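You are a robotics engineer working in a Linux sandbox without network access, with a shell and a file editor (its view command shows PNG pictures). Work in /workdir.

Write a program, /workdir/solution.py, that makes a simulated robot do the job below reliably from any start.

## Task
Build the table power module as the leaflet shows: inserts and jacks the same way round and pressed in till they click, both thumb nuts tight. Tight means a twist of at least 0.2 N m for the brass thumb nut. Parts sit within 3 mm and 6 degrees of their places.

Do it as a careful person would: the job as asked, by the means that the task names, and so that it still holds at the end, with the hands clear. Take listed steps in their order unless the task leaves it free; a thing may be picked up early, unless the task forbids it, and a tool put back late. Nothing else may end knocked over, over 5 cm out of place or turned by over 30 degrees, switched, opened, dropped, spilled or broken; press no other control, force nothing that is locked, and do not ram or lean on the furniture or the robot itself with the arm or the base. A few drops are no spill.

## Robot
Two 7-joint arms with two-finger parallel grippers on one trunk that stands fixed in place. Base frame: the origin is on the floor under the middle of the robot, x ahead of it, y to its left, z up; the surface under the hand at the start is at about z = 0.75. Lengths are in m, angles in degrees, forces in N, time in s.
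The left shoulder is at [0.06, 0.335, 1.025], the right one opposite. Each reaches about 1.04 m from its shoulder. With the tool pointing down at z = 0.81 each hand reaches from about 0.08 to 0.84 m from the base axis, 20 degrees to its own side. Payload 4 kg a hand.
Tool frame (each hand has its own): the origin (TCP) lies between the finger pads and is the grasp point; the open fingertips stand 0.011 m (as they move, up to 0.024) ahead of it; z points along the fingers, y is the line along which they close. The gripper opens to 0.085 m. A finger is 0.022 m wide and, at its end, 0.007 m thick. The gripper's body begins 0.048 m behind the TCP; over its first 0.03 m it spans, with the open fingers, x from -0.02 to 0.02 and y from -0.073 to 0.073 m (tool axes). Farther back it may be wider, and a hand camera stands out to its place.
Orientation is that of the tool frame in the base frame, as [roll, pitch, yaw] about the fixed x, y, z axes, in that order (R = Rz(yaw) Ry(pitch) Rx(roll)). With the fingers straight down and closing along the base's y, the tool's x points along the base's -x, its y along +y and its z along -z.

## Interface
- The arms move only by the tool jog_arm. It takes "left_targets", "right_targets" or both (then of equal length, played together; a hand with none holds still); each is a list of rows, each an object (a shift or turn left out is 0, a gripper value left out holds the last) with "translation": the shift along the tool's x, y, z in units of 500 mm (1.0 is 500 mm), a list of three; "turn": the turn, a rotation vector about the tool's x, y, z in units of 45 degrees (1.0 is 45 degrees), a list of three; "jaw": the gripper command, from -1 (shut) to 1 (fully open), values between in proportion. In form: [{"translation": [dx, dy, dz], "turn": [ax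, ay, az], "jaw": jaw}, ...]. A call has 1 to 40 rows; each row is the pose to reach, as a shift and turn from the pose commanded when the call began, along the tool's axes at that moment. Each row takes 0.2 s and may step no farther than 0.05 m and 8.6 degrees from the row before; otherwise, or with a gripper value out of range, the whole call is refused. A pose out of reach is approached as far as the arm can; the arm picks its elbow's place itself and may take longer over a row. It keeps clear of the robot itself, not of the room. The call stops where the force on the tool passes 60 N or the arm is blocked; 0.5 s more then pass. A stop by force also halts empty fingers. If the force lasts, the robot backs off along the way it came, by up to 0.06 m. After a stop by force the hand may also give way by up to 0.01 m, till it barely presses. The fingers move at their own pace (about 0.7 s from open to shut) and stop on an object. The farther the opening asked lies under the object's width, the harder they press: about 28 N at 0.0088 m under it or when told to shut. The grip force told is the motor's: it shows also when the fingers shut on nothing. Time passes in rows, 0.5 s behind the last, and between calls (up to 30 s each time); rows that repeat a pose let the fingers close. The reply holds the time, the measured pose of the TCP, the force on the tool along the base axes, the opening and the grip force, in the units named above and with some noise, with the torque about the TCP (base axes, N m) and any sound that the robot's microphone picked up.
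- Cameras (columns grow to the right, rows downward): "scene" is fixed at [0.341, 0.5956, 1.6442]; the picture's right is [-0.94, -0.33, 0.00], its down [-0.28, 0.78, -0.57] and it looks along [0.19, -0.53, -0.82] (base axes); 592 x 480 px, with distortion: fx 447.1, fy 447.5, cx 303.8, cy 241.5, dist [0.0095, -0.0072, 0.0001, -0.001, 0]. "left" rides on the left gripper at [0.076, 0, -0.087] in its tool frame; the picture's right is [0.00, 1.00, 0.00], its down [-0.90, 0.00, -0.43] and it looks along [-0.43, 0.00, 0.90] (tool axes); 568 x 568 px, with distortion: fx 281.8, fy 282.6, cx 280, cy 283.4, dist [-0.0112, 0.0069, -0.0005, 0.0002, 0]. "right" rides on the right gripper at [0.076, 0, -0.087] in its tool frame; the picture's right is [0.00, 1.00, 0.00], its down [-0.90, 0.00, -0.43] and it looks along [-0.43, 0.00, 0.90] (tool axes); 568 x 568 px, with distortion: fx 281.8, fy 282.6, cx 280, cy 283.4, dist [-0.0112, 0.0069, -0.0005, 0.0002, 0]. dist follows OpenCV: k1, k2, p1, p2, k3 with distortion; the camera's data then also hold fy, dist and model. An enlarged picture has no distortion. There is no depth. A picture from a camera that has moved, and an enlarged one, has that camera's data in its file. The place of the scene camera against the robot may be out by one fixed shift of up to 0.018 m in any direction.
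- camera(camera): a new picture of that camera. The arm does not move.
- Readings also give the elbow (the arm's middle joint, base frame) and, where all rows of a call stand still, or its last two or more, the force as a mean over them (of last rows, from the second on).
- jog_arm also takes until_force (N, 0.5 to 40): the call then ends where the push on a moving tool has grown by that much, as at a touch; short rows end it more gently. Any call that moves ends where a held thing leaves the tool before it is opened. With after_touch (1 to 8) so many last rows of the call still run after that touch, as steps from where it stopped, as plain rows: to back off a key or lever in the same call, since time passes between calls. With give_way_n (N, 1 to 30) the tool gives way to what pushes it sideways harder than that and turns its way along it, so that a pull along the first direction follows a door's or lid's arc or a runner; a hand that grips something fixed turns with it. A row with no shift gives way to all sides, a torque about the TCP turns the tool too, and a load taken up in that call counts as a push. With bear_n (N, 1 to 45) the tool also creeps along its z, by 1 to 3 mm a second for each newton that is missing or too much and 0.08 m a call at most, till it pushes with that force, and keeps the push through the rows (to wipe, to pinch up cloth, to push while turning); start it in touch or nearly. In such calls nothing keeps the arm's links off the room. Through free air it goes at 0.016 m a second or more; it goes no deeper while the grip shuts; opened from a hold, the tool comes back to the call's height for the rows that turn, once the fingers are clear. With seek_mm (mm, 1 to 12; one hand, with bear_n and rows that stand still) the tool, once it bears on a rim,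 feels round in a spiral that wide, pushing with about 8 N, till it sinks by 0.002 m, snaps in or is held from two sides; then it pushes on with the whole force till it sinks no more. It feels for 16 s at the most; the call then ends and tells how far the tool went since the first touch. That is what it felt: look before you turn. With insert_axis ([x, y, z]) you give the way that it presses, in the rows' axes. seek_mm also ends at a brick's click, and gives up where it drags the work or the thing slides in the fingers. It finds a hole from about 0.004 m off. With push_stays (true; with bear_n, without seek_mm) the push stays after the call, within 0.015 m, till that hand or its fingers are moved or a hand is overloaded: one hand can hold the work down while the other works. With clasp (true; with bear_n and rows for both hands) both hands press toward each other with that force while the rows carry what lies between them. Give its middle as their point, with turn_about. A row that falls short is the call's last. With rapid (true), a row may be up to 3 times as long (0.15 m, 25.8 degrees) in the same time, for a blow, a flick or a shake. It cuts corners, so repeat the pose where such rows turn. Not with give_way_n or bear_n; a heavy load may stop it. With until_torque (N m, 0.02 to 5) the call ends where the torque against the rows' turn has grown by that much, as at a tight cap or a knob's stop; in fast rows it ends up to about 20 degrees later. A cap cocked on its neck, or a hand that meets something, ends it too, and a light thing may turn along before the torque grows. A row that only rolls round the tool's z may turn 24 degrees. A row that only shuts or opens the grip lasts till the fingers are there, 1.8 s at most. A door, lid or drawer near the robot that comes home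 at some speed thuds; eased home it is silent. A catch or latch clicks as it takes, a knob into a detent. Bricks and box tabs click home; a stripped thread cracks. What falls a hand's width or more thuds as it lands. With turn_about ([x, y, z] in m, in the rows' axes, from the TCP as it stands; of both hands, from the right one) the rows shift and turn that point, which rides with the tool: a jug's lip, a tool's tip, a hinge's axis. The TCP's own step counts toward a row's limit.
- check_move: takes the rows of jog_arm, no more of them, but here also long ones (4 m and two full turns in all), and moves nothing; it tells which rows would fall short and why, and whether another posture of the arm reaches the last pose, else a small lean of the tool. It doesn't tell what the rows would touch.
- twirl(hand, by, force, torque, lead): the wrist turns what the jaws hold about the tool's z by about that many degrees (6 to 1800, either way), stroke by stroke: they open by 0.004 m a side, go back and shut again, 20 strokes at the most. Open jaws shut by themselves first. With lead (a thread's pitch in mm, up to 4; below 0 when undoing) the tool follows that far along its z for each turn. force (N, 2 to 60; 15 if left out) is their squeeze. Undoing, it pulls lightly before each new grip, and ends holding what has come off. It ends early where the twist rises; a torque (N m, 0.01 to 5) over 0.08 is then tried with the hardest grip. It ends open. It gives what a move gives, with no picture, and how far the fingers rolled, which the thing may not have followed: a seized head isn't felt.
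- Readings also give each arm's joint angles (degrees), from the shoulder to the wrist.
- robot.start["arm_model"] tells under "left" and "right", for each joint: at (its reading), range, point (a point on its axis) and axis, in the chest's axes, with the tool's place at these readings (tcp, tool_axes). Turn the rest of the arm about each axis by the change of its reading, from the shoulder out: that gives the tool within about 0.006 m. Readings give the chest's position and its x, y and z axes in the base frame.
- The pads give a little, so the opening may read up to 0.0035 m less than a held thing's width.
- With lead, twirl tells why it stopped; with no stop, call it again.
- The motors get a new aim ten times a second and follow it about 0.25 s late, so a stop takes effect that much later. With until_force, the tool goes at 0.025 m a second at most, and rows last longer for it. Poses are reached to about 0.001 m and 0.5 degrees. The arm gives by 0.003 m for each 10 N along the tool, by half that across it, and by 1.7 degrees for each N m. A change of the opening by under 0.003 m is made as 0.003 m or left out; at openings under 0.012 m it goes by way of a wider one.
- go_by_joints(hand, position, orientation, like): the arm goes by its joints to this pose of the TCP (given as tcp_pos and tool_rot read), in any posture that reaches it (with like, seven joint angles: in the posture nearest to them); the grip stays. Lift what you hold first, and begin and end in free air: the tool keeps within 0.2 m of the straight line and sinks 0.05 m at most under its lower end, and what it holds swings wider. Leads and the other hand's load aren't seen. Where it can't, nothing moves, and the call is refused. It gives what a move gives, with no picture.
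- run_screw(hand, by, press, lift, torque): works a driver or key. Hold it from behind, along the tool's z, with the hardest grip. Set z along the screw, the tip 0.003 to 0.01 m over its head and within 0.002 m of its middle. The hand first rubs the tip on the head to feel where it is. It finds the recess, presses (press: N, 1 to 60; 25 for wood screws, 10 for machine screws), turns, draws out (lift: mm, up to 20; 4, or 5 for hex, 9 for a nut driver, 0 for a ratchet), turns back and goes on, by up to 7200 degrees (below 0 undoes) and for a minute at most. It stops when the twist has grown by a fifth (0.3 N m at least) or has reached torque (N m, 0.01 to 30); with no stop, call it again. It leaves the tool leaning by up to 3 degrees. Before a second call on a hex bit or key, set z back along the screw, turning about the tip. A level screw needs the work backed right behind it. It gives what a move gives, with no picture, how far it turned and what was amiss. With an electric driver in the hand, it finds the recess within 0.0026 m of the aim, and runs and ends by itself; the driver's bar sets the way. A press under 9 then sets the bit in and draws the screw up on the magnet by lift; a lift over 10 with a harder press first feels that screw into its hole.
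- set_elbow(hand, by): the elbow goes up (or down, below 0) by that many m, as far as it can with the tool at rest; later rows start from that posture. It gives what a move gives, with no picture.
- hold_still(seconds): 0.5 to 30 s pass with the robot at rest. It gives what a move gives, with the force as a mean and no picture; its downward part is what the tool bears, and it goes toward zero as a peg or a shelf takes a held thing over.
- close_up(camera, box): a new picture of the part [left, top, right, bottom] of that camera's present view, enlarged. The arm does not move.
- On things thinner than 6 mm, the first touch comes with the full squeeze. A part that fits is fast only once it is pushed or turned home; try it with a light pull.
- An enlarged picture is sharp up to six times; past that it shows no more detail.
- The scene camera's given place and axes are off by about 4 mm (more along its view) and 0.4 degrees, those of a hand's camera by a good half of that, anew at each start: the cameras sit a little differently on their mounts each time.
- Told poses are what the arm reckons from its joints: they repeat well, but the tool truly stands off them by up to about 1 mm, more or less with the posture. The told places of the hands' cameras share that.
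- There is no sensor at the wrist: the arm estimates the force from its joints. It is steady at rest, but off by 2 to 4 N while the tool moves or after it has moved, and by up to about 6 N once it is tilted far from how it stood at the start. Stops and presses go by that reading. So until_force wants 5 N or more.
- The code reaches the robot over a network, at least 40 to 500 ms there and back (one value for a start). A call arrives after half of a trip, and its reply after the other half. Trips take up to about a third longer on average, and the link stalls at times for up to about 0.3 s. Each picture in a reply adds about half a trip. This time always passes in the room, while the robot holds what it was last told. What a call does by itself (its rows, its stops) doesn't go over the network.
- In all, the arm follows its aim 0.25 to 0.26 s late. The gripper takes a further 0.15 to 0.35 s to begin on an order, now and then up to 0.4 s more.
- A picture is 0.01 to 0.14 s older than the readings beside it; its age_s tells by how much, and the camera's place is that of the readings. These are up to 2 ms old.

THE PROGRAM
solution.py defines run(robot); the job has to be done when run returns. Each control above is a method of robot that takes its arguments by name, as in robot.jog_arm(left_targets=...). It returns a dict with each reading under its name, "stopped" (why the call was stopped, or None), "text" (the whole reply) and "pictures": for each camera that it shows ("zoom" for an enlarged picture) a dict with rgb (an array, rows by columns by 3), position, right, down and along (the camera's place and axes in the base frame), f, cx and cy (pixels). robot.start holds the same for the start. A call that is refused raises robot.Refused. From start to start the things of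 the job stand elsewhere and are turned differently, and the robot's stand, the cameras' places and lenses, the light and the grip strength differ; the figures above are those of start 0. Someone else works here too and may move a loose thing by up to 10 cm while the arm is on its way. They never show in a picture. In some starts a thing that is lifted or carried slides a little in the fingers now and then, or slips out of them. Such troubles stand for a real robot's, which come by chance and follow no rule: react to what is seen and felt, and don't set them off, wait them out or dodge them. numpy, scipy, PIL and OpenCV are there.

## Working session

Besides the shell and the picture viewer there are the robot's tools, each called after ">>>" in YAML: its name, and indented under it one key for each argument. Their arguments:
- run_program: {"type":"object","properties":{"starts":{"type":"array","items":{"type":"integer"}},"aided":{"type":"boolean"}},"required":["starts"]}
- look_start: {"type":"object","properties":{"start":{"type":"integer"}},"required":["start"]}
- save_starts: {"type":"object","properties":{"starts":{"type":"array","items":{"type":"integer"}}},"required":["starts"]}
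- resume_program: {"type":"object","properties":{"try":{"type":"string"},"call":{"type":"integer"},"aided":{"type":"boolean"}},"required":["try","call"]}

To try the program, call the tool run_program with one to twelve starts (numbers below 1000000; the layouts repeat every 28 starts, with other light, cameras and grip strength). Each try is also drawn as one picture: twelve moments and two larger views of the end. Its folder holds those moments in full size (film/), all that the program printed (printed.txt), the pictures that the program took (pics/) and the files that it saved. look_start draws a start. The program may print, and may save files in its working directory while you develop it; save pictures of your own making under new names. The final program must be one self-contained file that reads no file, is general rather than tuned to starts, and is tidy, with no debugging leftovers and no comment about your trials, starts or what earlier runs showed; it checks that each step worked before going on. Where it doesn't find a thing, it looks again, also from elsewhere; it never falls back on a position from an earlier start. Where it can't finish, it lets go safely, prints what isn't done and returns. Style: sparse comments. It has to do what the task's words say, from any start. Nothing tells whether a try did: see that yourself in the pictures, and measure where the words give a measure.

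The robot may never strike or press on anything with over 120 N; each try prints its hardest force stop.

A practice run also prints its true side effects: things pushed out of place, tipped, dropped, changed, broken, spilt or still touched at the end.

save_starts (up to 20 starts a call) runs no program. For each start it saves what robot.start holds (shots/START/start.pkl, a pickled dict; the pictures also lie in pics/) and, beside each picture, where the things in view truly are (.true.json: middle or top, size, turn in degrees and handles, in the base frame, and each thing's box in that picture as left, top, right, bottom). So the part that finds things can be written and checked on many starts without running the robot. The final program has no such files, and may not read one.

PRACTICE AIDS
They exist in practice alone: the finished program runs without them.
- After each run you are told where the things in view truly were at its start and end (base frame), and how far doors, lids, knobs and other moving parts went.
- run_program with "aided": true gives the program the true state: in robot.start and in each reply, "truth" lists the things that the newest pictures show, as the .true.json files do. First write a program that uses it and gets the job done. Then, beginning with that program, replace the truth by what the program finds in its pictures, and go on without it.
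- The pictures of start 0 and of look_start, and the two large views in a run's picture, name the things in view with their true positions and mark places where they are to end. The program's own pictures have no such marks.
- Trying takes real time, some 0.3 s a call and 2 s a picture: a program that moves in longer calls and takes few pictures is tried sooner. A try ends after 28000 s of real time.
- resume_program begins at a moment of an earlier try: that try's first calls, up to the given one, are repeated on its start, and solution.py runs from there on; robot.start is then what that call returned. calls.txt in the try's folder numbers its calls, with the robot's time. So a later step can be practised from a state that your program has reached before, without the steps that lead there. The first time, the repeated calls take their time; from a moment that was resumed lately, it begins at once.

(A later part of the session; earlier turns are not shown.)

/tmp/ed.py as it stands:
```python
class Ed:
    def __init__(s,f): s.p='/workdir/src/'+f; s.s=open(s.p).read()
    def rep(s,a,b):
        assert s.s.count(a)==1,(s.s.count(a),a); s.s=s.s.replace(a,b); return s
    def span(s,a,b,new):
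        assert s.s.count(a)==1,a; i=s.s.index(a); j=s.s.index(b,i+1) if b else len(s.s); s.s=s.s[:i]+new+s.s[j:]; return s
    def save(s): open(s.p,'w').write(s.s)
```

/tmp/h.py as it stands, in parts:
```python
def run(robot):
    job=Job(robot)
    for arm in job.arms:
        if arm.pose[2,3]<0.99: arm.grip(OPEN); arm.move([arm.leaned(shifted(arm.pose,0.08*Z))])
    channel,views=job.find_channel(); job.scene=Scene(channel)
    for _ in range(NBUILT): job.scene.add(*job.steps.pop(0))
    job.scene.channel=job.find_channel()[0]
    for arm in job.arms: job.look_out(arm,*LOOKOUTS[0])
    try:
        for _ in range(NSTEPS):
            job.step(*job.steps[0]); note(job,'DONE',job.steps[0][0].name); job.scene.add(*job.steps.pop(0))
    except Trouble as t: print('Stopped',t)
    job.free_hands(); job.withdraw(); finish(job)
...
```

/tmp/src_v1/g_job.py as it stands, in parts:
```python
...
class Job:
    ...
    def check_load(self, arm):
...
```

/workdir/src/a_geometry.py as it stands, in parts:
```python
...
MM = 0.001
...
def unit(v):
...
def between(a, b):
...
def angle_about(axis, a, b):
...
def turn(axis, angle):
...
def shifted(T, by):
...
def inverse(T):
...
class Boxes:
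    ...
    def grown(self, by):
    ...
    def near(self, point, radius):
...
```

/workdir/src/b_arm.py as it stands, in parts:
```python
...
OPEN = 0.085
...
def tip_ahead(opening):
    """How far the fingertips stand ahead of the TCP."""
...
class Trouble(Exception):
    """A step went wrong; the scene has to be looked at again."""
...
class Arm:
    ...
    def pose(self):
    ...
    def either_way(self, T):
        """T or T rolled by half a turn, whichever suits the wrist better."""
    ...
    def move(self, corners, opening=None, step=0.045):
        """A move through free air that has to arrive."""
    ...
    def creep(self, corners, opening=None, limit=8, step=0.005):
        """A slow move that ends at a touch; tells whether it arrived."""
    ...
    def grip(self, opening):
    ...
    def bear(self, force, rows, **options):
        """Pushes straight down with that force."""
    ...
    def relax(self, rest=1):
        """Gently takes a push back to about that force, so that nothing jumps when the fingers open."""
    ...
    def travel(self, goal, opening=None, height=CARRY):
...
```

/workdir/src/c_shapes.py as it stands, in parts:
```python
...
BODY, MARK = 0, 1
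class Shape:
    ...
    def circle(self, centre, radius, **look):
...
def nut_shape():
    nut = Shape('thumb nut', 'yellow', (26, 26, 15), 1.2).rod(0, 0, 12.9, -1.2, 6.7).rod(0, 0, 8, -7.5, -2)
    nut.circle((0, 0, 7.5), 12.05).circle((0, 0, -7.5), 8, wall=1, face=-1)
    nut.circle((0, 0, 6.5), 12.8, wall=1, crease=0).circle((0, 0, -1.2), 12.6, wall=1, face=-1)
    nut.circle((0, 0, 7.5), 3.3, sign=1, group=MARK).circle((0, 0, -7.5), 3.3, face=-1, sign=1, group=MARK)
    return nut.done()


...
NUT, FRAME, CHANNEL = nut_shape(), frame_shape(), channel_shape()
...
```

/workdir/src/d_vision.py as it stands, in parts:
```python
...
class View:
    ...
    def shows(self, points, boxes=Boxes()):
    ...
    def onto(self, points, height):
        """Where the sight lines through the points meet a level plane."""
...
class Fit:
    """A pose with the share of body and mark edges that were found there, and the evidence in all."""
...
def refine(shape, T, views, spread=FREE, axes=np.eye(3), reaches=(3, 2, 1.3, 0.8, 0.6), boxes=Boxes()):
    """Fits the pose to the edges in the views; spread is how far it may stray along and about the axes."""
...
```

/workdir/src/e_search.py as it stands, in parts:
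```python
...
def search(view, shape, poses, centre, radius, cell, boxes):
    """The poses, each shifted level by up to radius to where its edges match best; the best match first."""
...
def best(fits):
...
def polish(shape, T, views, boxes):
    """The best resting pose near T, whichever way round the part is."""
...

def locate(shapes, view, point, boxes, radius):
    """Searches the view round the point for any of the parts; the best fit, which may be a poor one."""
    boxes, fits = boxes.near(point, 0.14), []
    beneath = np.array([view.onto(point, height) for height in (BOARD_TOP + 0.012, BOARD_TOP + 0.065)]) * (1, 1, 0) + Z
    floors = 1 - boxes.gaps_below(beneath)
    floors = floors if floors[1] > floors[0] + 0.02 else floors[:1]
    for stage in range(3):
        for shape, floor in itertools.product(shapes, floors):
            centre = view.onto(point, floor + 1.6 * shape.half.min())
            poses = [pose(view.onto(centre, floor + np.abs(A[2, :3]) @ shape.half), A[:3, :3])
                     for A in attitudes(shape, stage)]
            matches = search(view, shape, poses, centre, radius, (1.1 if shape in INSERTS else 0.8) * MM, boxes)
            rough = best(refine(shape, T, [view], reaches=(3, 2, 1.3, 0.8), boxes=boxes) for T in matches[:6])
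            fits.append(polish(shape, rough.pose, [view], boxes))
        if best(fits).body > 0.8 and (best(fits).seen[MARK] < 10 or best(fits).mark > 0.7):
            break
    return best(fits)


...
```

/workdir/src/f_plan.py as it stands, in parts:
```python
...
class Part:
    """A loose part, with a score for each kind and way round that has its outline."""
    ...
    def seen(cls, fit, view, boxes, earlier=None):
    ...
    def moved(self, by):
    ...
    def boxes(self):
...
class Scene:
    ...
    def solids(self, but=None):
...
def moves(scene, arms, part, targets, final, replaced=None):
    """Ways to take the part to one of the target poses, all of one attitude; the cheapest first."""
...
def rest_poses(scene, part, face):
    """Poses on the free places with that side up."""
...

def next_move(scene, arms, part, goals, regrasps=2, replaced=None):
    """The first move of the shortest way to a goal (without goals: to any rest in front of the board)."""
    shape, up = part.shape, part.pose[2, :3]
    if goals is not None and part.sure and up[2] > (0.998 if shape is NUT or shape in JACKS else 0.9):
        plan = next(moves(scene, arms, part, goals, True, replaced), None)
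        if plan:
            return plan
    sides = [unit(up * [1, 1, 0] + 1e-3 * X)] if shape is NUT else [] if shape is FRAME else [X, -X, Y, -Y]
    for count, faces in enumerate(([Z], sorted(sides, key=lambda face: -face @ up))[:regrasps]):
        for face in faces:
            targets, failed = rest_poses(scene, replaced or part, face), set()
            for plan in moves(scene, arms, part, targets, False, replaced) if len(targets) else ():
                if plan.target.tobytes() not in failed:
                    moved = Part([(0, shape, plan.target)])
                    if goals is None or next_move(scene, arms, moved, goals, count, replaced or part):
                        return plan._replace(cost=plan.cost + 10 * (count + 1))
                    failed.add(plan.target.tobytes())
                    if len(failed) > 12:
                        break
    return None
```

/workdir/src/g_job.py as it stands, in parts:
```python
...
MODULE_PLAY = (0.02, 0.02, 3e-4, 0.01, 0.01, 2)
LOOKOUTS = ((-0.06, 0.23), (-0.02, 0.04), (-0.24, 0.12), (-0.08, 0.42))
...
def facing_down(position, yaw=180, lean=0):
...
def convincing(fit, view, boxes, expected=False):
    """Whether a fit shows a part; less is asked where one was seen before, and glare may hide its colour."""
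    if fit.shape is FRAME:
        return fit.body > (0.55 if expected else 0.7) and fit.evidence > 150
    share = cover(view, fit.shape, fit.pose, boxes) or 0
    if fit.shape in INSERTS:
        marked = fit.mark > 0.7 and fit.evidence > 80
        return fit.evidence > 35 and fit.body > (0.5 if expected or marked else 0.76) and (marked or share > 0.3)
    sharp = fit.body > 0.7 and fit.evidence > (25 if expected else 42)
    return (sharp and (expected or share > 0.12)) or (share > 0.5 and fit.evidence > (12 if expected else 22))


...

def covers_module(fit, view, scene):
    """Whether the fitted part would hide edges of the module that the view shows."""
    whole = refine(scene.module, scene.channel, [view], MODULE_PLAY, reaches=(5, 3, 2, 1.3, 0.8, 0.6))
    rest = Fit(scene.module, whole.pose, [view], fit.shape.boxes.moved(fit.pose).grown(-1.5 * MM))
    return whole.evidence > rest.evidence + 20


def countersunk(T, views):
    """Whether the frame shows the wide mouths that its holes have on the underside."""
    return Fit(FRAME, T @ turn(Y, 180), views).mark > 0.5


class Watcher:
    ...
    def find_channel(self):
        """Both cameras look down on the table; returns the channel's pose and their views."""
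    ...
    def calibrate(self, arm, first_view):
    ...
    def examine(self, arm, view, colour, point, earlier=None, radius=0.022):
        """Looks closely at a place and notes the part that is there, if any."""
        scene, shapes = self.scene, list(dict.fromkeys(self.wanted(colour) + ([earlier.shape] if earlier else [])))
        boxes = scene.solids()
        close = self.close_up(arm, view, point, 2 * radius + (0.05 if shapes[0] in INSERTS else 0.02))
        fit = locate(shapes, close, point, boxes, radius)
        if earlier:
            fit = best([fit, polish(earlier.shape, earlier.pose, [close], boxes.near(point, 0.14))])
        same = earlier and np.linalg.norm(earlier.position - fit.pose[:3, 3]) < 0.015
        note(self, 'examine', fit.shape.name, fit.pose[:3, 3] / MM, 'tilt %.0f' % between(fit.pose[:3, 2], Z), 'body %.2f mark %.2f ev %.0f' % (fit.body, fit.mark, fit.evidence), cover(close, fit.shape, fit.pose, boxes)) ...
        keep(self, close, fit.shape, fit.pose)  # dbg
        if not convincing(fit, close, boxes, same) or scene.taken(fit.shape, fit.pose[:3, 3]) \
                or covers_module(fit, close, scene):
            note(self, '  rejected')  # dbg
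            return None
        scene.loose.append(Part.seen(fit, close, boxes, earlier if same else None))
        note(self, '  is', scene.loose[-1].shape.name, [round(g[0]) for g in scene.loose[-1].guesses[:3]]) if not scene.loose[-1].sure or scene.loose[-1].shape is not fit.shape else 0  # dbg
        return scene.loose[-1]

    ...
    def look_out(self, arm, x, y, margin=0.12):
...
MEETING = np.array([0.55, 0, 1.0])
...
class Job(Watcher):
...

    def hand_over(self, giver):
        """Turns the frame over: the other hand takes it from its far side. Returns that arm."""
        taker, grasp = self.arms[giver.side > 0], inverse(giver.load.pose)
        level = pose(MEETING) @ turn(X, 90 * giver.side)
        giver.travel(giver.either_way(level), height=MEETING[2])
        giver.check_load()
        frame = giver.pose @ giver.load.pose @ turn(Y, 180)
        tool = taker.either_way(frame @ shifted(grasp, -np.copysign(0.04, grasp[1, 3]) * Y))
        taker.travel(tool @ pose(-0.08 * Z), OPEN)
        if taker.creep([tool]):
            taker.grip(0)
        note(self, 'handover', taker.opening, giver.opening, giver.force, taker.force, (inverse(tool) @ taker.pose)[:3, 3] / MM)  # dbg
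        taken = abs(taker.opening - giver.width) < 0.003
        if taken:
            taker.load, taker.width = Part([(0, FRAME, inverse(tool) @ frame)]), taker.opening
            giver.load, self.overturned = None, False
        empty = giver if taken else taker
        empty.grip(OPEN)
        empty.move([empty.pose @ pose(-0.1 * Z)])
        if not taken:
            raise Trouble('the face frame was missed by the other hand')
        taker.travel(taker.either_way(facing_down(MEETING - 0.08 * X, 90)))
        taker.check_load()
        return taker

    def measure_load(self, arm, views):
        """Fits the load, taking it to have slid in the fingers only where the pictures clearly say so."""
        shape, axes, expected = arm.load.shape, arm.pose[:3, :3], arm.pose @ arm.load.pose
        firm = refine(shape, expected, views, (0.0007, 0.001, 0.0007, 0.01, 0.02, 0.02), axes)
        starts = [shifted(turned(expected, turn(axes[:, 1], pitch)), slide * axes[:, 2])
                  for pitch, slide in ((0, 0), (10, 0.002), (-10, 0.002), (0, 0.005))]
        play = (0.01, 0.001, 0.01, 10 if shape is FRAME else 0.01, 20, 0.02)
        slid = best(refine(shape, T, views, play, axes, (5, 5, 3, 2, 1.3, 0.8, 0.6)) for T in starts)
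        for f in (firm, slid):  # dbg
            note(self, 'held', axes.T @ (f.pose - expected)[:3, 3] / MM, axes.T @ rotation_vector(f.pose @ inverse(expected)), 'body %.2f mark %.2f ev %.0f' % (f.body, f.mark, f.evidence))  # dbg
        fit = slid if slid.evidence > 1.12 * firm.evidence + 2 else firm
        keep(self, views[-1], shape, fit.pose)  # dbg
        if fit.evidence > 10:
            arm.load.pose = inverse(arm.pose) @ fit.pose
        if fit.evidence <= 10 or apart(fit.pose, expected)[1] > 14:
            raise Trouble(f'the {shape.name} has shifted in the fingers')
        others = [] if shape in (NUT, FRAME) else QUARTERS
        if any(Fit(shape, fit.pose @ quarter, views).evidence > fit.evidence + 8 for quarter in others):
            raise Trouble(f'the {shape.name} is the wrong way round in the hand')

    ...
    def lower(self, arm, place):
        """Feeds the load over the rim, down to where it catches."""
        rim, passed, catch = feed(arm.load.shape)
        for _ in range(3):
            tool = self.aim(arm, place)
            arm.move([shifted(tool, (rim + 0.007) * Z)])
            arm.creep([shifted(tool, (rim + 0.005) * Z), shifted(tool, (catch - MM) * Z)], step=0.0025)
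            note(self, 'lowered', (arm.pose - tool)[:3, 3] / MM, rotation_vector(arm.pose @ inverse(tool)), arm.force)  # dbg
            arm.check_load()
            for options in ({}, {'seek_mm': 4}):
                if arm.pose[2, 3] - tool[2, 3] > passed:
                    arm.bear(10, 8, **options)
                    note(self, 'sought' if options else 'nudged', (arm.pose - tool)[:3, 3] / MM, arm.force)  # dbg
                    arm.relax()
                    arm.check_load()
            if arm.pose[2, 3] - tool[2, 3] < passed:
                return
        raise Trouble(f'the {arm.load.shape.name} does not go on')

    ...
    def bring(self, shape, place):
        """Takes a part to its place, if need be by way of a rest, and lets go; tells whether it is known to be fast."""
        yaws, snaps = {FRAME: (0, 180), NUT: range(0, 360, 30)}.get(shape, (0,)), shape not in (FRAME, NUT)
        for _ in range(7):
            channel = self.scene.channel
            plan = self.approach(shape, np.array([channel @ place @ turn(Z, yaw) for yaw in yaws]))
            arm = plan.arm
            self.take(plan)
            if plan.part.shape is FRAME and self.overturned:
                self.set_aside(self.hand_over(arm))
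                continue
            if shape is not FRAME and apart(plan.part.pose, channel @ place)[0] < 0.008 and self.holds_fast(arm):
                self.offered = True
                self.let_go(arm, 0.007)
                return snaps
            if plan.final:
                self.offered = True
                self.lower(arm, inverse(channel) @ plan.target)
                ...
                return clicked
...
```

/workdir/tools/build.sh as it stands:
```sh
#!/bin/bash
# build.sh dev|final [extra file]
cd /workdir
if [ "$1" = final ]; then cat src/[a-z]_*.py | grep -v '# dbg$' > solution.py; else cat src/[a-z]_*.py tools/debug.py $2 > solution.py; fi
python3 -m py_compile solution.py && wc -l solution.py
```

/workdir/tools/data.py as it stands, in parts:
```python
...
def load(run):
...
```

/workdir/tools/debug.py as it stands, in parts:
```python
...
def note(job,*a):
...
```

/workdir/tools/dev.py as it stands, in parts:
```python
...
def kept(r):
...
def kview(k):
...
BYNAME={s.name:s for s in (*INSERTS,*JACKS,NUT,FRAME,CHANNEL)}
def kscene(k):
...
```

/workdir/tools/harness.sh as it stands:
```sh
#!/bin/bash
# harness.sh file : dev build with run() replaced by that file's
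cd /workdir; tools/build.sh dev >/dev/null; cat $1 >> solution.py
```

View /workdir/view/a.png

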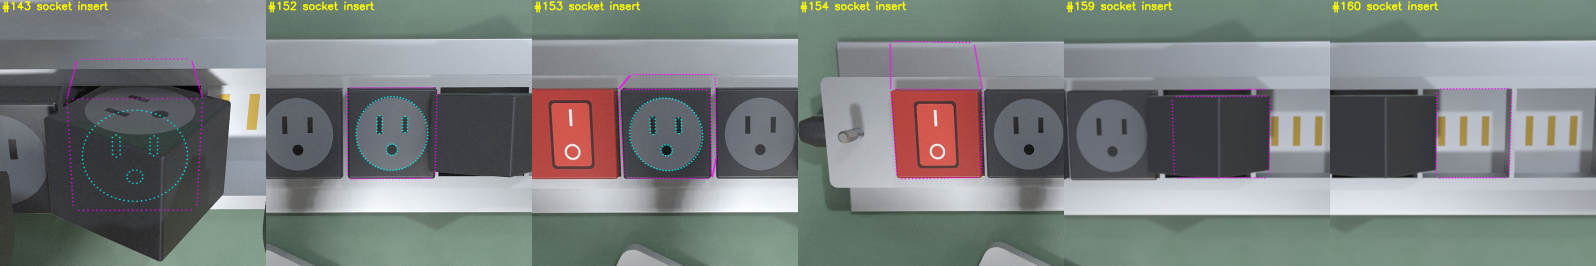

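```bash
cd /workdir && cp -r src src_029 && python3 - <<'E'
exec(open('/workdir/tools/ed.py').read())
Ed('c_shapes.py').rep("""    nut.circle((0, 0, 7.5), 3.3, sign=1, group=MARK).circle((0, 0, -7.5), 3.3, face=-1, sign=1, group=MARK)
""","""    # Only the bore tells well which end is up, so it counts three times.
    for _ in range(3):
        nut.circle((0, 0, 7.5), 3.3, sign=1, group=MARK).circle((0, 0, -7.5), 4.15, face=-1, sign=1, group=MARK)
""").rep("circle((0, 0, -7.5), 8, wall=1, face=-1)","circle((0, 0, -7.5), 8.3, wall=1, face=-1)").save()
Ed('e_search.py').rep("def locate(shapes, view, point, boxes, radius):","def locate(shapes, view, point, boxes, radius, possible):") \
.rep('"""Searches the view round the point for any of the parts; the best fit, which may be a poor one."""','"""Searches the view round the point for any of the parts; the possible fits, which may be poor ones."""') \
.span("            rough = best(refine(shape, T, [view], reaches=(3, 2, 1.3, 0.8)","\n\ndef cover",
"""            rough = (refine(shape, T, [view], reaches=(3, 2, 1.3, 0.8), boxes=boxes) for T in matches[:30])
            rough = list(itertools.islice(filter(possible, rough), 6))
            if rough:
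                fits += filter(possible, [polish(shape, best(rough).pose, [view], boxes)])
        if fits and best(fits).body > 0.8 and (best(fits).seen[MARK] < 10 or best(fits).mark > 0.7):
            break
    return fits
""").save()
Ed('f_plan.py').rep("""    sides = [unit(up * [1, 1, 0] + 1e-3 * X)]""","""    if hub_up(part):
        targets = rest_poses(scene, part, -Z)
        return next(moves(scene, arms, part, targets, False), None) if len(targets) else None
    sides = [unit(up * [1, 1, 0] + 1e-3 * X)]""").rep("""def next_move(""","""def hub_up(part):
    return part.shape is NUT and part.pose[2, 2] < -0.5


def next_move(""").save()
Ed('g_job.py').span("def covers_module","def countersunk",'''def possible(fit, view, scene, module):
    """Whether the fit is not of a known part, and hides none of the edges of the module that the view shows."""
    rest = Fit(scene.module, module.pose, [view], fit.shape.boxes.moved(fit.pose).grown(-1.5 * MM))
    return rest.evidence > module.evidence - 20 and not scene.taken(fit.shape, fit.pose[:3, 3])


''').span("        fit = locate(shapes, close, point, boxes, radius)","        same = earlier",
"""        module = refine(scene.module, scene.channel, [close], MODULE_PLAY, reaches=(5, 3, 2, 1.3, 0.8, 0.6))
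        test = functools.partial(possible, view=close, scene=scene, module=module)
        fits = locate(shapes, close, point, boxes, radius, test)
        if earlier:
            fits += filter(test, [polish(earlier.shape, earlier.pose, [close], boxes.near(point, 0.14))])
        if not fits:
            return None
        fit = best(fits)
""").span("        if not convincing(fit, close, boxes, same) or","            note(self, '  rejected')","""        if not convincing(fit, close, boxes, same):
""").span("    def hand_over(self","    def measure_load",'''    def hand_over(self, giver):
        """Turns the load over: the other hand takes it from its far side. Returns that arm."""
        taker, shape, grasp = self.arms[giver.side > 0], giver.load.shape, inverse(giver.load.pose)
        giver.travel(giver.either_way(pose(MEETING) @ turn(X, 90 * giver.side)), height=MEETING[2])
        giver.check_load()
        T = giver.pose @ giver.load.pose
        if shape is FRAME:
            T, grasp = T @ turn(Y, 180), shifted(grasp, -np.copysign(0.04, grasp[1, 3]) * Y)
        else:
            crosswise = turn(Z, angle_about(Z, X, grasp[:3, 1]))
            grasp = facing_down((tip_ahead(giver.width) - 2 * MM) * Z, 0)
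            grasp = crosswise @ grasp
        tool = taker.either_way(T @ grasp)
        taker.travel(tool @ pose(-0.08 * Z), min(giver.width + 0.027, OPEN))
        if taker.creep([tool]):
            taker.grip(0)
        note(self, 'handover', taker.opening, giver.opening, giver.force, taker.force, (inverse(tool) @ taker.pose)[:3, 3] / MM)  # dbg
        taken = abs(taker.opening - giver.width) < 0.003
        if taken:
            taker.load, taker.width = Part([(0, shape, inverse(tool) @ T)]), taker.opening
            giver.load, self.overturned = None, False
        empty = giver if taken else taker
        empty.grip(min(giver.width + 0.027, OPEN))
        empty.move([empty.pose @ pose(-0.1 * Z)])
        if not taken:
            raise Trouble(f'the {shape.name} was missed by the other hand')
        taker.travel(taker.either_way(facing_down(MEETING - 0.08 * X, 90)))
        taker.check_load()
        return taker

'''.replace("""            grasp = facing_down((tip_ahead(giver.width) - 2 * MM) * Z, 0)
            grasp = crosswise @ grasp
""","""            grasp = crosswise @ facing_down((tip_ahead(giver.width) - 2 * MM) * Z)
""")).rep("            if plan.part.shape is FRAME and self.overturned:","            if hub_up(plan.part) or (plan.part.shape is FRAME and self.overturned):") \
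.span("            for options in ({}, {'seek_mm': 4}):","        raise Trouble(f'the {arm.load.shape.name} does not go on')",
"""            stuck = 0
            while stuck < 2 and arm.pose[2, 3] - tool[2, 3] > passed:
                before = arm.pose[2, 3]
                arm.bear(10, 8, **({'seek_mm': 4} if stuck else {}))
                note(self, 'sought' if stuck else 'nudged', (arm.pose - tool)[:3, 3] / MM, arm.force)  # dbg
                arm.relax()
                arm.check_load()
                stuck = 0 if before - arm.pose[2, 3] > 2 * MM else stuck + 1
            if stuck < 2:
                return
""").save()
E
cat > /tmp/t4.py <<'E'
exec(open('/workdir/tools/dev.py').read())
import multiprocessing as mp
cv2.setNumThreads(1)
def one(a):
    r,k,shapes,radius,line=a
    sc=kscene(k); v=kview(k); boxes=sc.solids(); t0=time.time()
    module=refine(sc.module,sc.channel,[v],MODULE_PLAY,reaches=(5,3,2,1.3,.8,.6))
    p=v.picture; h,w=v.rgb.shape[:2]; d=v.camera[:3,:3]@np.array([(w/2-p['cx'])/p['f'],(h/2-p['cy'])/p['f'],1])
    point=v.onto(v.eye+d,0.816) if radius>0.03 else k['T'][:3,3]+(0.003,-0.002,0)
    fits=locate([BYNAME[s] for s in shapes],v,point,boxes,radius,functools.partial(possible,view=v,scene=sc,module=module))
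    if not fits: return r,k['call'],None
    f=best(fits); return r,k['call'],f.pose[:3,3]/MM,between(f.pose[:3,2],Z),f.body,f.mark,f.evidence,convincing(f,v,boxes),(f.pose-k['T'])[:3,3]/MM,between(k['T'][:3,2],Z),time.time()-t0,line
jobs=[]
for r,cs in(('029_start269',(152,153,154,159,160,161)),('025_start262',(206,250,269))):
    jobs+=[(r,k,['socket insert','data insert'],0.04,'') for k in kept(r) if k['call'] in cs and k['file']]
n=len(jobs)
for r in sorted(glob.glob('runs/02[459]*')):
    L=open(r+'/log.txt').read().splitlines()
    ex={int(l.split()[1][1:]):l for l in L if 'examine thumb' in l}; rej={int(l.split()[1][1:]) for l in L if 'rejected' in l}
    jobs+=[(r[5:],k,['thumb nut'],0.022,ex[k['call']].split('tilt')[1][:30]) for k in kept(r) if k['call'] in ex and k['call'] not in rej and k['shape']=='thumb nut' and k['file']]
with mp.Pool(min(8,os.cpu_count())) as P: R=P.map(one,jobs,1)
for x in R[:n]: print(*[np.round(y,2) if not isinstance(y,(str,type(None))) else y for y in x[:8]+x[10:11]])
print(len(R)-n)
pickle.dump(R,open('/tmp/R.pkl','wb'))
for x in R[n:]:
    if x[2] is None: print(x)
    elif x[0] not in('029_start271','029_start272') and (abs(x[3]-x[9])>6 or np.linalg.norm(x[8])>2 or not x[7]): print(x[0][-3:],x[1],'tilt %.0f was %.0f b %.2f m %.2f ev %.0f'%(x[3],x[9],x[4],x[5],x[6]),x[7],x[8].round(1),x[11])
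for r in('029_start271','029_start272'): print(r,[(x[1],round(x[3]),round(x[6])) for x in R[n:] if x[0]==r and x[2] is not None])
E
OMP_NUM_THREADS=1 OPENBLAS_NUM_THREADS=1 timeout 560 python3 /tmp/t4.py
```

```text
Traceback (most recent call last):
  File "/tmp/t4.py", line 22, in <module>
    for x in R[:n]: print(*[np.round(y,2) if not isinstance(y,(str,type(None))) else y for y in x[:8]+x[10:11]])
                            ~~~~~~~~^^^^^
numpy._core._exceptions._UFuncOutputCastingError: Cannot cast ufunc 'multiply' output from dtype('float64') to dtype('bool') with casting rule 'same_kind'
```

```bash
cd /workdir && sed -i 's/(str,type(None))/(str,type(None),bool,np.bool_)/' /tmp/t4.py && OMP_NUM_THREADS=1 OPENBLAS_NUM_THREADS=1 timeout 570 python3 /tmp/t4.py | cut -c1-330
```

```text
029_start269 152 [615.23  86.38 852.61] 83.56 0.82 0.0 55.14 True 1.97
029_start269 153 None
029_start269 154 None
029_start269 159 [608.68  74.33 810.36] 86.75 0.74 0.0 61.85 False 4.43
029_start269 160 [608.73  67.74 817.34] 86.6 0.69 0.0 52.63 False 7.3
029_start269 161 [596.81 -57.03 782.34] 89.44 0.61 0.0 26.93 False 6.7
025_start262 206 None
025_start262 250 None
025_start262 269 None
143
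253 37 tilt 49 was 90 b 0.72 m 1.00 ev 58 True [ 0.5 -2.1 -4.8]  90 body 0.71 mark 0.28 ev 31 
255 21 tilt 35 was 7 b 0.70 m 0.99 ev 62 True [ -9.4   4.  -21.8]  7 body 0.66 mark 0.06 ev 30 0
259 19 tilt 48 was 90 b 0.57 m 0.99 ev 40 True [-1.4  2.5 -4.8]  90 body 0.65 mark 0.10 ev 23 
267 21 tilt 0 was 73 b 0.75 m 0.77 ev 36 True [-0.4 -0.5 -4.9]  73 body 0.79 mark 0.22 ev 31 
270 21 tilt 50 was 85 b 0.62 m 0.99 ev 42 True [ 1.5  2.5 -5.4]  85 body 0.69 mark 0.00 ev 29 
270 677 tilt 51 was 49 b 0.70 m 0.93 ev 73 True [-0.  -2.2 -2.8]  49 body 0.75 mark 0.58 ev 55 
029_start271 [(20, 62, 42), (38, 0, 107), (352, 0, 107), (364, 0, 99), (377, 2, 89), (380, 3, 106), (437, 54, 74), (451, 0, 104), (464, 180, 63), (467, 180, 75), (484, 0, 31), (487, 179, 41), (506, 180, 62), (509, 180, 46), (528, 0, 46), (531, 180, 44), (550, 180, 51), (553, 180, 86), (572, 180, 58), (575, 0, 44), (594, 180, 66)
029_start272 [(20, 0, 92), (41, 0, 107), (164, 0, 112), (420, 0, 111), (433, 0, 101), (436, 0, 106), (493, 0, 108), (506, 180, 72), (509, 180, 94), (513, 180, 89), (516, 180, 90), (521, 180, 91), (543, 180, 88), (546, 180, 99), (565, 10, 55), (568, 180, 72), (587, 180, 64), (590, 180, 66), (609, 180, 72), (612, 180, 98), (615, 1
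```

```bash
cd /workdir && python3 - <<'E'
import glob,re
for r in sorted(glob.glob('runs/01[67]*')+glob.glob('runs/02[12459]*')):
    L=open(r+'/log.txt').read().splitlines()
    for a,b in zip(L,L[1:]):
        m=re.search(r'examine (\w+) insert (\[.*\]) tilt (\d+) body ([\d.]+) mark ([\d.]+) ev (-?\d+) (\S+)',a)
        if m and 'rejected' in b and 0.66<float(m[4])<=0.76 and int(m[6])>45 and m[7]!='None' and float(m[7])>0.3: print(r[-3:],re.sub(r'\.\d+(?=[ \]])| +(?= )','',m[2]),m[1],m[3],m[4],m[6],m[7][:4],end=' | ')
E
```

```text
236 [525 475 777. ] socket 0 0.69 94 0.83 | 237 [445 300 777] socket 2 0.72 98 0.83 | 237 [445 300 777] socket 2 0.71 97 0.82 | 250 [ 713 -121 811] socket 74 0.74 54 0.93 | 255 [716 60 777. ] socket 0 0.71 76 0.82 | 262 [676 7 819] socket 112 0.70 51 1.0 | 262 [650 -21 808] data 99 0.76 55 1.0 | 262 [639 -82 849] data 90 0.73 53 0.99 | 262 [645 -26 806] data 165 0.72 51 0.98 | 262 [671 -28 843] data 98 0.76 66 0.99 | 264 [525 474 777. ] socket 0 0.68 95 0.81 | 264 [525 474 777. ] socket 0 0.72 104 0.81 | 264 [658 -11 820] charger 133 0.73 58 1.0 | 265 [444 301 777. ] socket 0 0.71 91 0.83 | 265 [444 300 777. ] socket 0 0.71 99 0.83 | 265 [ 608 -187 823] charger 105 0.75 62 0.99 | 266 [661 21 797] socket 171 0.71 55 1.0 | 269 [615 231 870] data 84 0.72 53 0.71 | 269 [608 66 819] socket 93 0.74 57 1.0 | 269 [602 -55 798] data 92 0.69 47 0.99 | 269 [608 74 808] socket 87 0.72 58 1.0 | 269 [627 724 798] charger 89 0.69 47 0.50 | 270 [ 541 -113 789] data 150 0.69 51 0.92 | 272 [536 380 777. ] socket 0 0.70 103 0.87 | 
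```

```bash
cd /workdir && python3 - <<'E'
exec(open('/workdir/tools/ed.py').read())
Ed('g_job.py').rep("""        return fit.evidence > 35 and fit.body > (0.5 if expected or marked else 0.76) and (marked or share > 0.3)
""","""        enough = 0.5 if expected or marked else 0.68 if fit.evidence > 55 else 0.76
        return fit.evidence > 35 and fit.body > enough and (marked or share > 0.3)
""").save()
s=open('tools/h_res.py').read()
s=s.replace("""    job.scene.channel=job.find_channel()[0]
    for arm in job.arms: job.look_out(arm,*LOOKOUTS[0])
""","""    job.scene.channel,views=job.find_channel()
    global CHANNEL
    bare=CHANNEL
    for arm,view in zip(job.arms,views):
        CHANNEL=job.scene.module; job.calibrate(arm,view); CHANNEL=bare; job.look_out(arm,*LOOKOUTS[0])
""")
open('tools/h_res.py','w').write(s)
E
(cat tools/h_res.py; echo "NBUILT,NSTEPS=10,1") > /tmp/h.py; tools/harness.sh /tmp/h.py; python3 -m py_compile solution.py
```

```text
(no output)
```

>>> resume_program:
  try: "029_start271"
  call: 458

```text
start 271: the program ran to its end; ended at 1181 s after 119 calls; force stops 0; side effects: none; picture: runs/030_start271/film.png
truly, at the start (base frame, m): face frame middle [0.492, 0.0, 0.764], turned -90.0 degrees; switch insert middle [0.651, -0.238, 0.777], turned -157.0 degrees; socket insert middle [0.709, 0.217, 0.777], turned 33.0 degrees; socket insert middle [0.696, 0.317, 0.777], turned -81.0 degrees; socket insert middle [0.611, 0.319, 0.777], turned -56.0 degrees; charger insert middle [0.525, 0.342, 0.777], turned -177.0 degrees; data insert middle [0.467, -0.299, 0.777], turned -162.0 degrees; yellow data jack middle [0.562, -0.32, 0.765], turned -176.0 degrees; green data jack middle [0.568, -0.411, 0.762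], turned -90.0 degrees; brass thumb nut middle [0.732, 0.408, 0.762], turned 7.0 degrees; brass thumb nut middle [0.716, -0.302, 0.765], turned -167.0 degrees; power module channel middle [0.607, 0.009, 0.791], turned -90.0 degrees; green work board middle [0.597, 0.0, 0.754], turned -90.0 degrees
truly, at the end (base frame, m): face frame middle [0.606, 0.0, 0.802], turned -91.0 degrees; switch insert middle [0.608, 0.12, 0.789], turned -91.0 degrees; socket insert middle [0.606, -0.024, 0.789], turned -91.0 degrees; socket insert middle [0.607, 0.024, 0.789], turned -91.0 degrees; socket insert middle [0.607, 0.072, 0.789], turned -91.0 degrees; charger insert middle [0.606, -0.072, 0.789], turned -90.0 degrees; data insert middle [0.605, -0.12, 0.789], turned -91.0 degrees; yellow data jack middle [0.605, -0.11, 0.806], turned -91.0 degrees; green data jack middle [0.605, -0.131, 0.806], turned -91.0 degrees; brass thumb nut middle [0.605, -0.164, 0.815], turned -106.0 degrees; brass thumb nut middle [0.608, 0.164, 0.815], turned -105.0 degrees; power module channel middle [0.607, 0.009, 0.791], turned -91.0 degrees; green work board middle [0.597, 0.0, 0.754], turned -90.0 degrees; power module leaflet middle [0.857, 0.0, 0.883], turned -90.0 degrees; tea towel middle [0.696, 0.715, 0.753], its own corners [[0.57, 0.815, 0.751], [0.569, 0.809, 0.753], [0.577, 0.81, 0.754], [0.58, 0.813, 0.757]], 26% lying open
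```

```bash
cd /workdir && r=$(ls -d runs/* | tail -1); echo $r; grep -vE "register|held \[|stroke|jog_arm \[.stopped|set_elbow" $r/log.txt | sed -E 's/ +/ /g' | cut -c1-130 | head -30; (cat tools/h_res.py; echo "NBUILT,NSTEPS=3,1") > /tmp/h.py; tools/harness.sh /tmp/h.py
```

```text
runs/030_start271
 912 #6 channel [605.84 1.01 796. ] [-0. 0. -0.09] 0.3959
 915 #10 channel [605.86 1.2 796. ] [ 0. 0. -0.22] 0.482
 930 #20 cal left [ 1.11 -1.78 6.94] [-0.32 -0.04 -0.15] [608.53 0.63 796. ] [0.86 0.74 0.75 0.77 0.73 0.75 0.76]
 936 #23 examine thumb nut [ 691.74 -137.61 765.5 ] tilt 180 body 0.82 mark 0.87 ev 86 0.971
 954 #33 cal right [-0.17 -0.67 2.5 ] [ 0.01 0.01 -0.04] [605.82 0.41 796. ] [0.72 0.73 0.75 0.7 0.7 0.66 0.7 ]
 963 #38 examine thumb nut [ 688.66 -138.38 765.5 ] tilt 180 body 0.69 mark 0.99 ev 85 0.9775
 963 #38 plan thumb nut right [380.82 70. 757.5 ] tilts 0 0 cost 1.0 0.013 [ 17. 62. 0. 52. -0. 66. -22.]
 971 #41 grip 0.0251 0.026 [0.55 0.07 0.81] 40.7
 989 #47 handover 0.0251 0.0251 [-1. -1. -1.8] [ 0.8 -1.4 3.7] [-0.34 0.75 -0.13]
1008 #56 put [380.7 0.28 756.73] [-0.12 0.28 -0.77] [-0.9 -0.3 3.1]
1020 #63 examine thumb nut [378. -1.7 757.5] tilt 0 body 0.92 mark 1.00 ev 108 0.936
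1020 #63 plan thumb nut right final tilts 0 0 cost 0.0 0.013 [ 46. 41. 0. 103. -0. 36. -76.]
1027 #66 grip 0.0251 0.026 [0.19 0.13 0.01] 41.2
1035 #72 lowered [-0.28 -0.24 6.56] [ 0.17 0.1 -0.18] [-0.6 0. 4.4]
1041 #77 inspect thumb nut [ 0. -0.13 4.93] body 0.89 mark 0.71 ev 82 0.9799
1176 #116 inspect thumb nut [-0. -0.15 -1.11] body 0.90 mark 0.78 ev 86 0.959
1176 #116 DONE thumb nut
1181 #119 END cpu 18
```

>>> resume_program:
  try: "029_start269"
  call: 139

```text
start 269: the program ran to its end; ended at 457 s after 116 calls; force stops 0; side effects: none; picture: runs/031_start269/film.png
truly, at the start (base frame, m): face frame middle [0.435, 0.05, 0.763], turned -117.0 degrees; switch insert middle [0.718, -0.043, 0.777], turned 69.0 degrees; socket insert middle [0.706, 0.348, 0.777], turned -11.0 degrees; socket insert middle [0.659, 0.478, 0.777], turned 79.0 degrees; socket insert middle [0.715, 0.222, 0.777], turned 2.0 degrees; charger insert middle [0.733, 0.444, 0.777], turned 149.0 degrees; data insert middle [0.529, -0.177, 0.777], turned 179.0 degrees; yellow data jack middle [0.732, 0.04, 0.765], turned -153.0 degrees; green data jack middle [0.722, -0.27, 0.765], turned -126.0 degrees; brass thumb nut middle [0.601, 0.44, 0.765], turned 94.0 degrees; brass thumb nut middle [0.736, -0.21, 0.765], turned -48.0 degrees; power module channel middle [0.607, 0.109, 0.791], turned -90.0 degrees; green work board middle [0.597, 0.1, 0.754], turned -90.0 degrees; power module leaflet middle [0.857, 0.1, 0.883], turned -90.0 degrees; wireless charging pad middle [0.61, -0.525, 0.755], turned -90.0 degrees
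truly, at the end (base frame, m): face frame middle [0.435, 0.05, 0.763], turned -117.0 degrees; switch insert middle [0.608, 0.22, 0.789], turned -90.0 degrees; socket insert middle [0.608, 0.172, 0.789], turned -90.0 degrees; socket insert middle [0.608, 0.076, 0.789], turned -90.0 degrees; socket insert middle [0.608, 0.124, 0.789], turned -90.0 degrees; charger insert middle [0.733, 0.444, 0.777], turned 149.0 degrees; data insert middle [0.529, -0.177, 0.777], turned 179.0 degrees; yellow data jack middle [0.732, 0.039, 0.765], turned -156.0 degrees; green data jack middle [0.722, -0.271, 0.765], turned -133.0 degrees; brass thumb nut middle [0.601, 0.44, 0.765], turned 94.0 degrees; brass thumb nut middle [0.736, -0.21, 0.765], turned -48.0 degrees; power module channel middle [0.608, 0.109, 0.791], turned -90.0 degrees; green work board middle [0.597, 0.1, 0.754], turned -90.0 degrees; power module leaflet middle [0.857, 0.1, 0.883], turned -90.0 degrees
```

```bash
cd /workdir; r=$(ls -d runs/* | tail -1); echo $r; grep -vE "register|held \[|stroke|jog_arm \[.stopped|set_elbow|jack|nut|charger| is " $r/log.txt | sed -E 's/ +/ /g' | cut -c1-120 | tail -n +7 | head -30
```

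```text
runs/031_start269
 304 #41 examine data insert [ 527.84 -177.2 777. ] tilt 0 body 0.99 mark 0.97 ev 226 0.8988
 319 #51 examine socket insert [606.42 70.35 774.77] tilt 128 body 0.92 mark 0.00 ev 66 1.0
 319 #51 other view socket insert False
 332 #54 examine socket insert [606.12 75.17 808.68] tilt 94 body 0.94 mark 0.00 ev 83 1.0
 337 #57 examine socket insert [603.21 74.2 808.34] tilt 74 body 0.66 mark 0.00 ev 43 1.0
 337 #57 other view socket insert True
 345 #60 examine socket insert [607.35 74.3 808.18] tilt 90 body 0.93 mark 0.00 ev 98 0.9548
 353 #63 examine socket insert [607.38 73.94 808.34] tilt 91 body 0.94 mark 0.00 ev 86 1.0
 353 #63 plan socket insert right [331.48 140. 772.5 ] tilts 2 35 cost 20.8 0.013 [36. 64. 0. 41. -2. 76. 54.]
 365 #66 grip 0.038 0.038 [-0.65 -0.97 2.62] 32.7
 372 #70 put [331.92 139.87 780.2 ] [ 0.44 -0.13 7.7 ] [-0.9 -1.8 2.7]
 380 #76 examine socket insert [331.13 140.78 772.5 ] tilt 90 body 0.92 mark 0.00 ev 85 0.5901
 380 #76 other view socket insert True
 388 #80 examine socket insert [331.17 140.55 772.5 ] tilt 90 body 0.95 mark 0.91 ev 146 0.75
 392 #83 examine socket insert [331.07 140.86 772.5 ] tilt 90 body 0.94 mark 0.96 ev 156 0.6473
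 392 #83 plan socket insert right [331.48 140. 769. ] tilts 30 60 cost 13.4 0.013 [ 53. 71. 0. 39. -12. 98. -22.]
 400 #86 grip 0.0447 0.045 [-0.46 -0.24 0.34] 32.3
 413 #92 put [331.28 139.36 769.76] [-0.2 -0.64 0.76] [-2.8 0. 2.3]
 419 #97 examine socket insert [330.3 140.09 769. ] tilt 0 body 0.96 mark 0.98 ev 195 0.875
 419 #97 plan socket insert right final tilts 0 0 cost 1.7 0.013 [60. 47. 0. 83. 0. 50. 90.]
 426 #100 grip 0.0447 0.045 [ 0.2 0.94 -0.47] 32.6
 444 #109 lowered [-0.2 0.46 2.24] [ 0.4 -0.1 -0.14] [0.2 0.2 3. ]
 444 #110 > jog_arm ['heard: snap']
 446 #110 pressed [607.3 73.4 820.3] [-8.7 -6.9 28.1] 1
 452 #113 DONE socket insert
 457 #116 END cpu 51
```

```bash
cd /workdir && tools/build.sh final && wc -l solution.py src/*.py && awk 'length>120' solution.py | head && cat tools/build.sh && ls runs 2>/dev/null | tail -5; ls
```

```text
1884 solution.py
  1884 solution.py
   151 src/a_geometry.py
   238 src/b_arm.py
   191 src/c_shapes.py
   216 src/d_vision.py
   201 src/e_search.py
   244 src/f_plan.py
   681 src/g_job.py
  3806 total
#!/bin/bash
# build.sh dev|final [extra file]
cd /workdir
if [ "$1" = final ]; then cat src/[a-z]_*.py | grep -v '# dbg$' > solution.py; else cat src/[a-z]_*.py tools/debug.py $2 > solution.py; fi
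python3 -m py_compile solution.py && wc -l solution.py
029_start271
029_start272
029_start273
030_start271
031_start269
__pycache__
pics
runs
shots
solution.py
src
src_024
src_029
start0
tools
view
```

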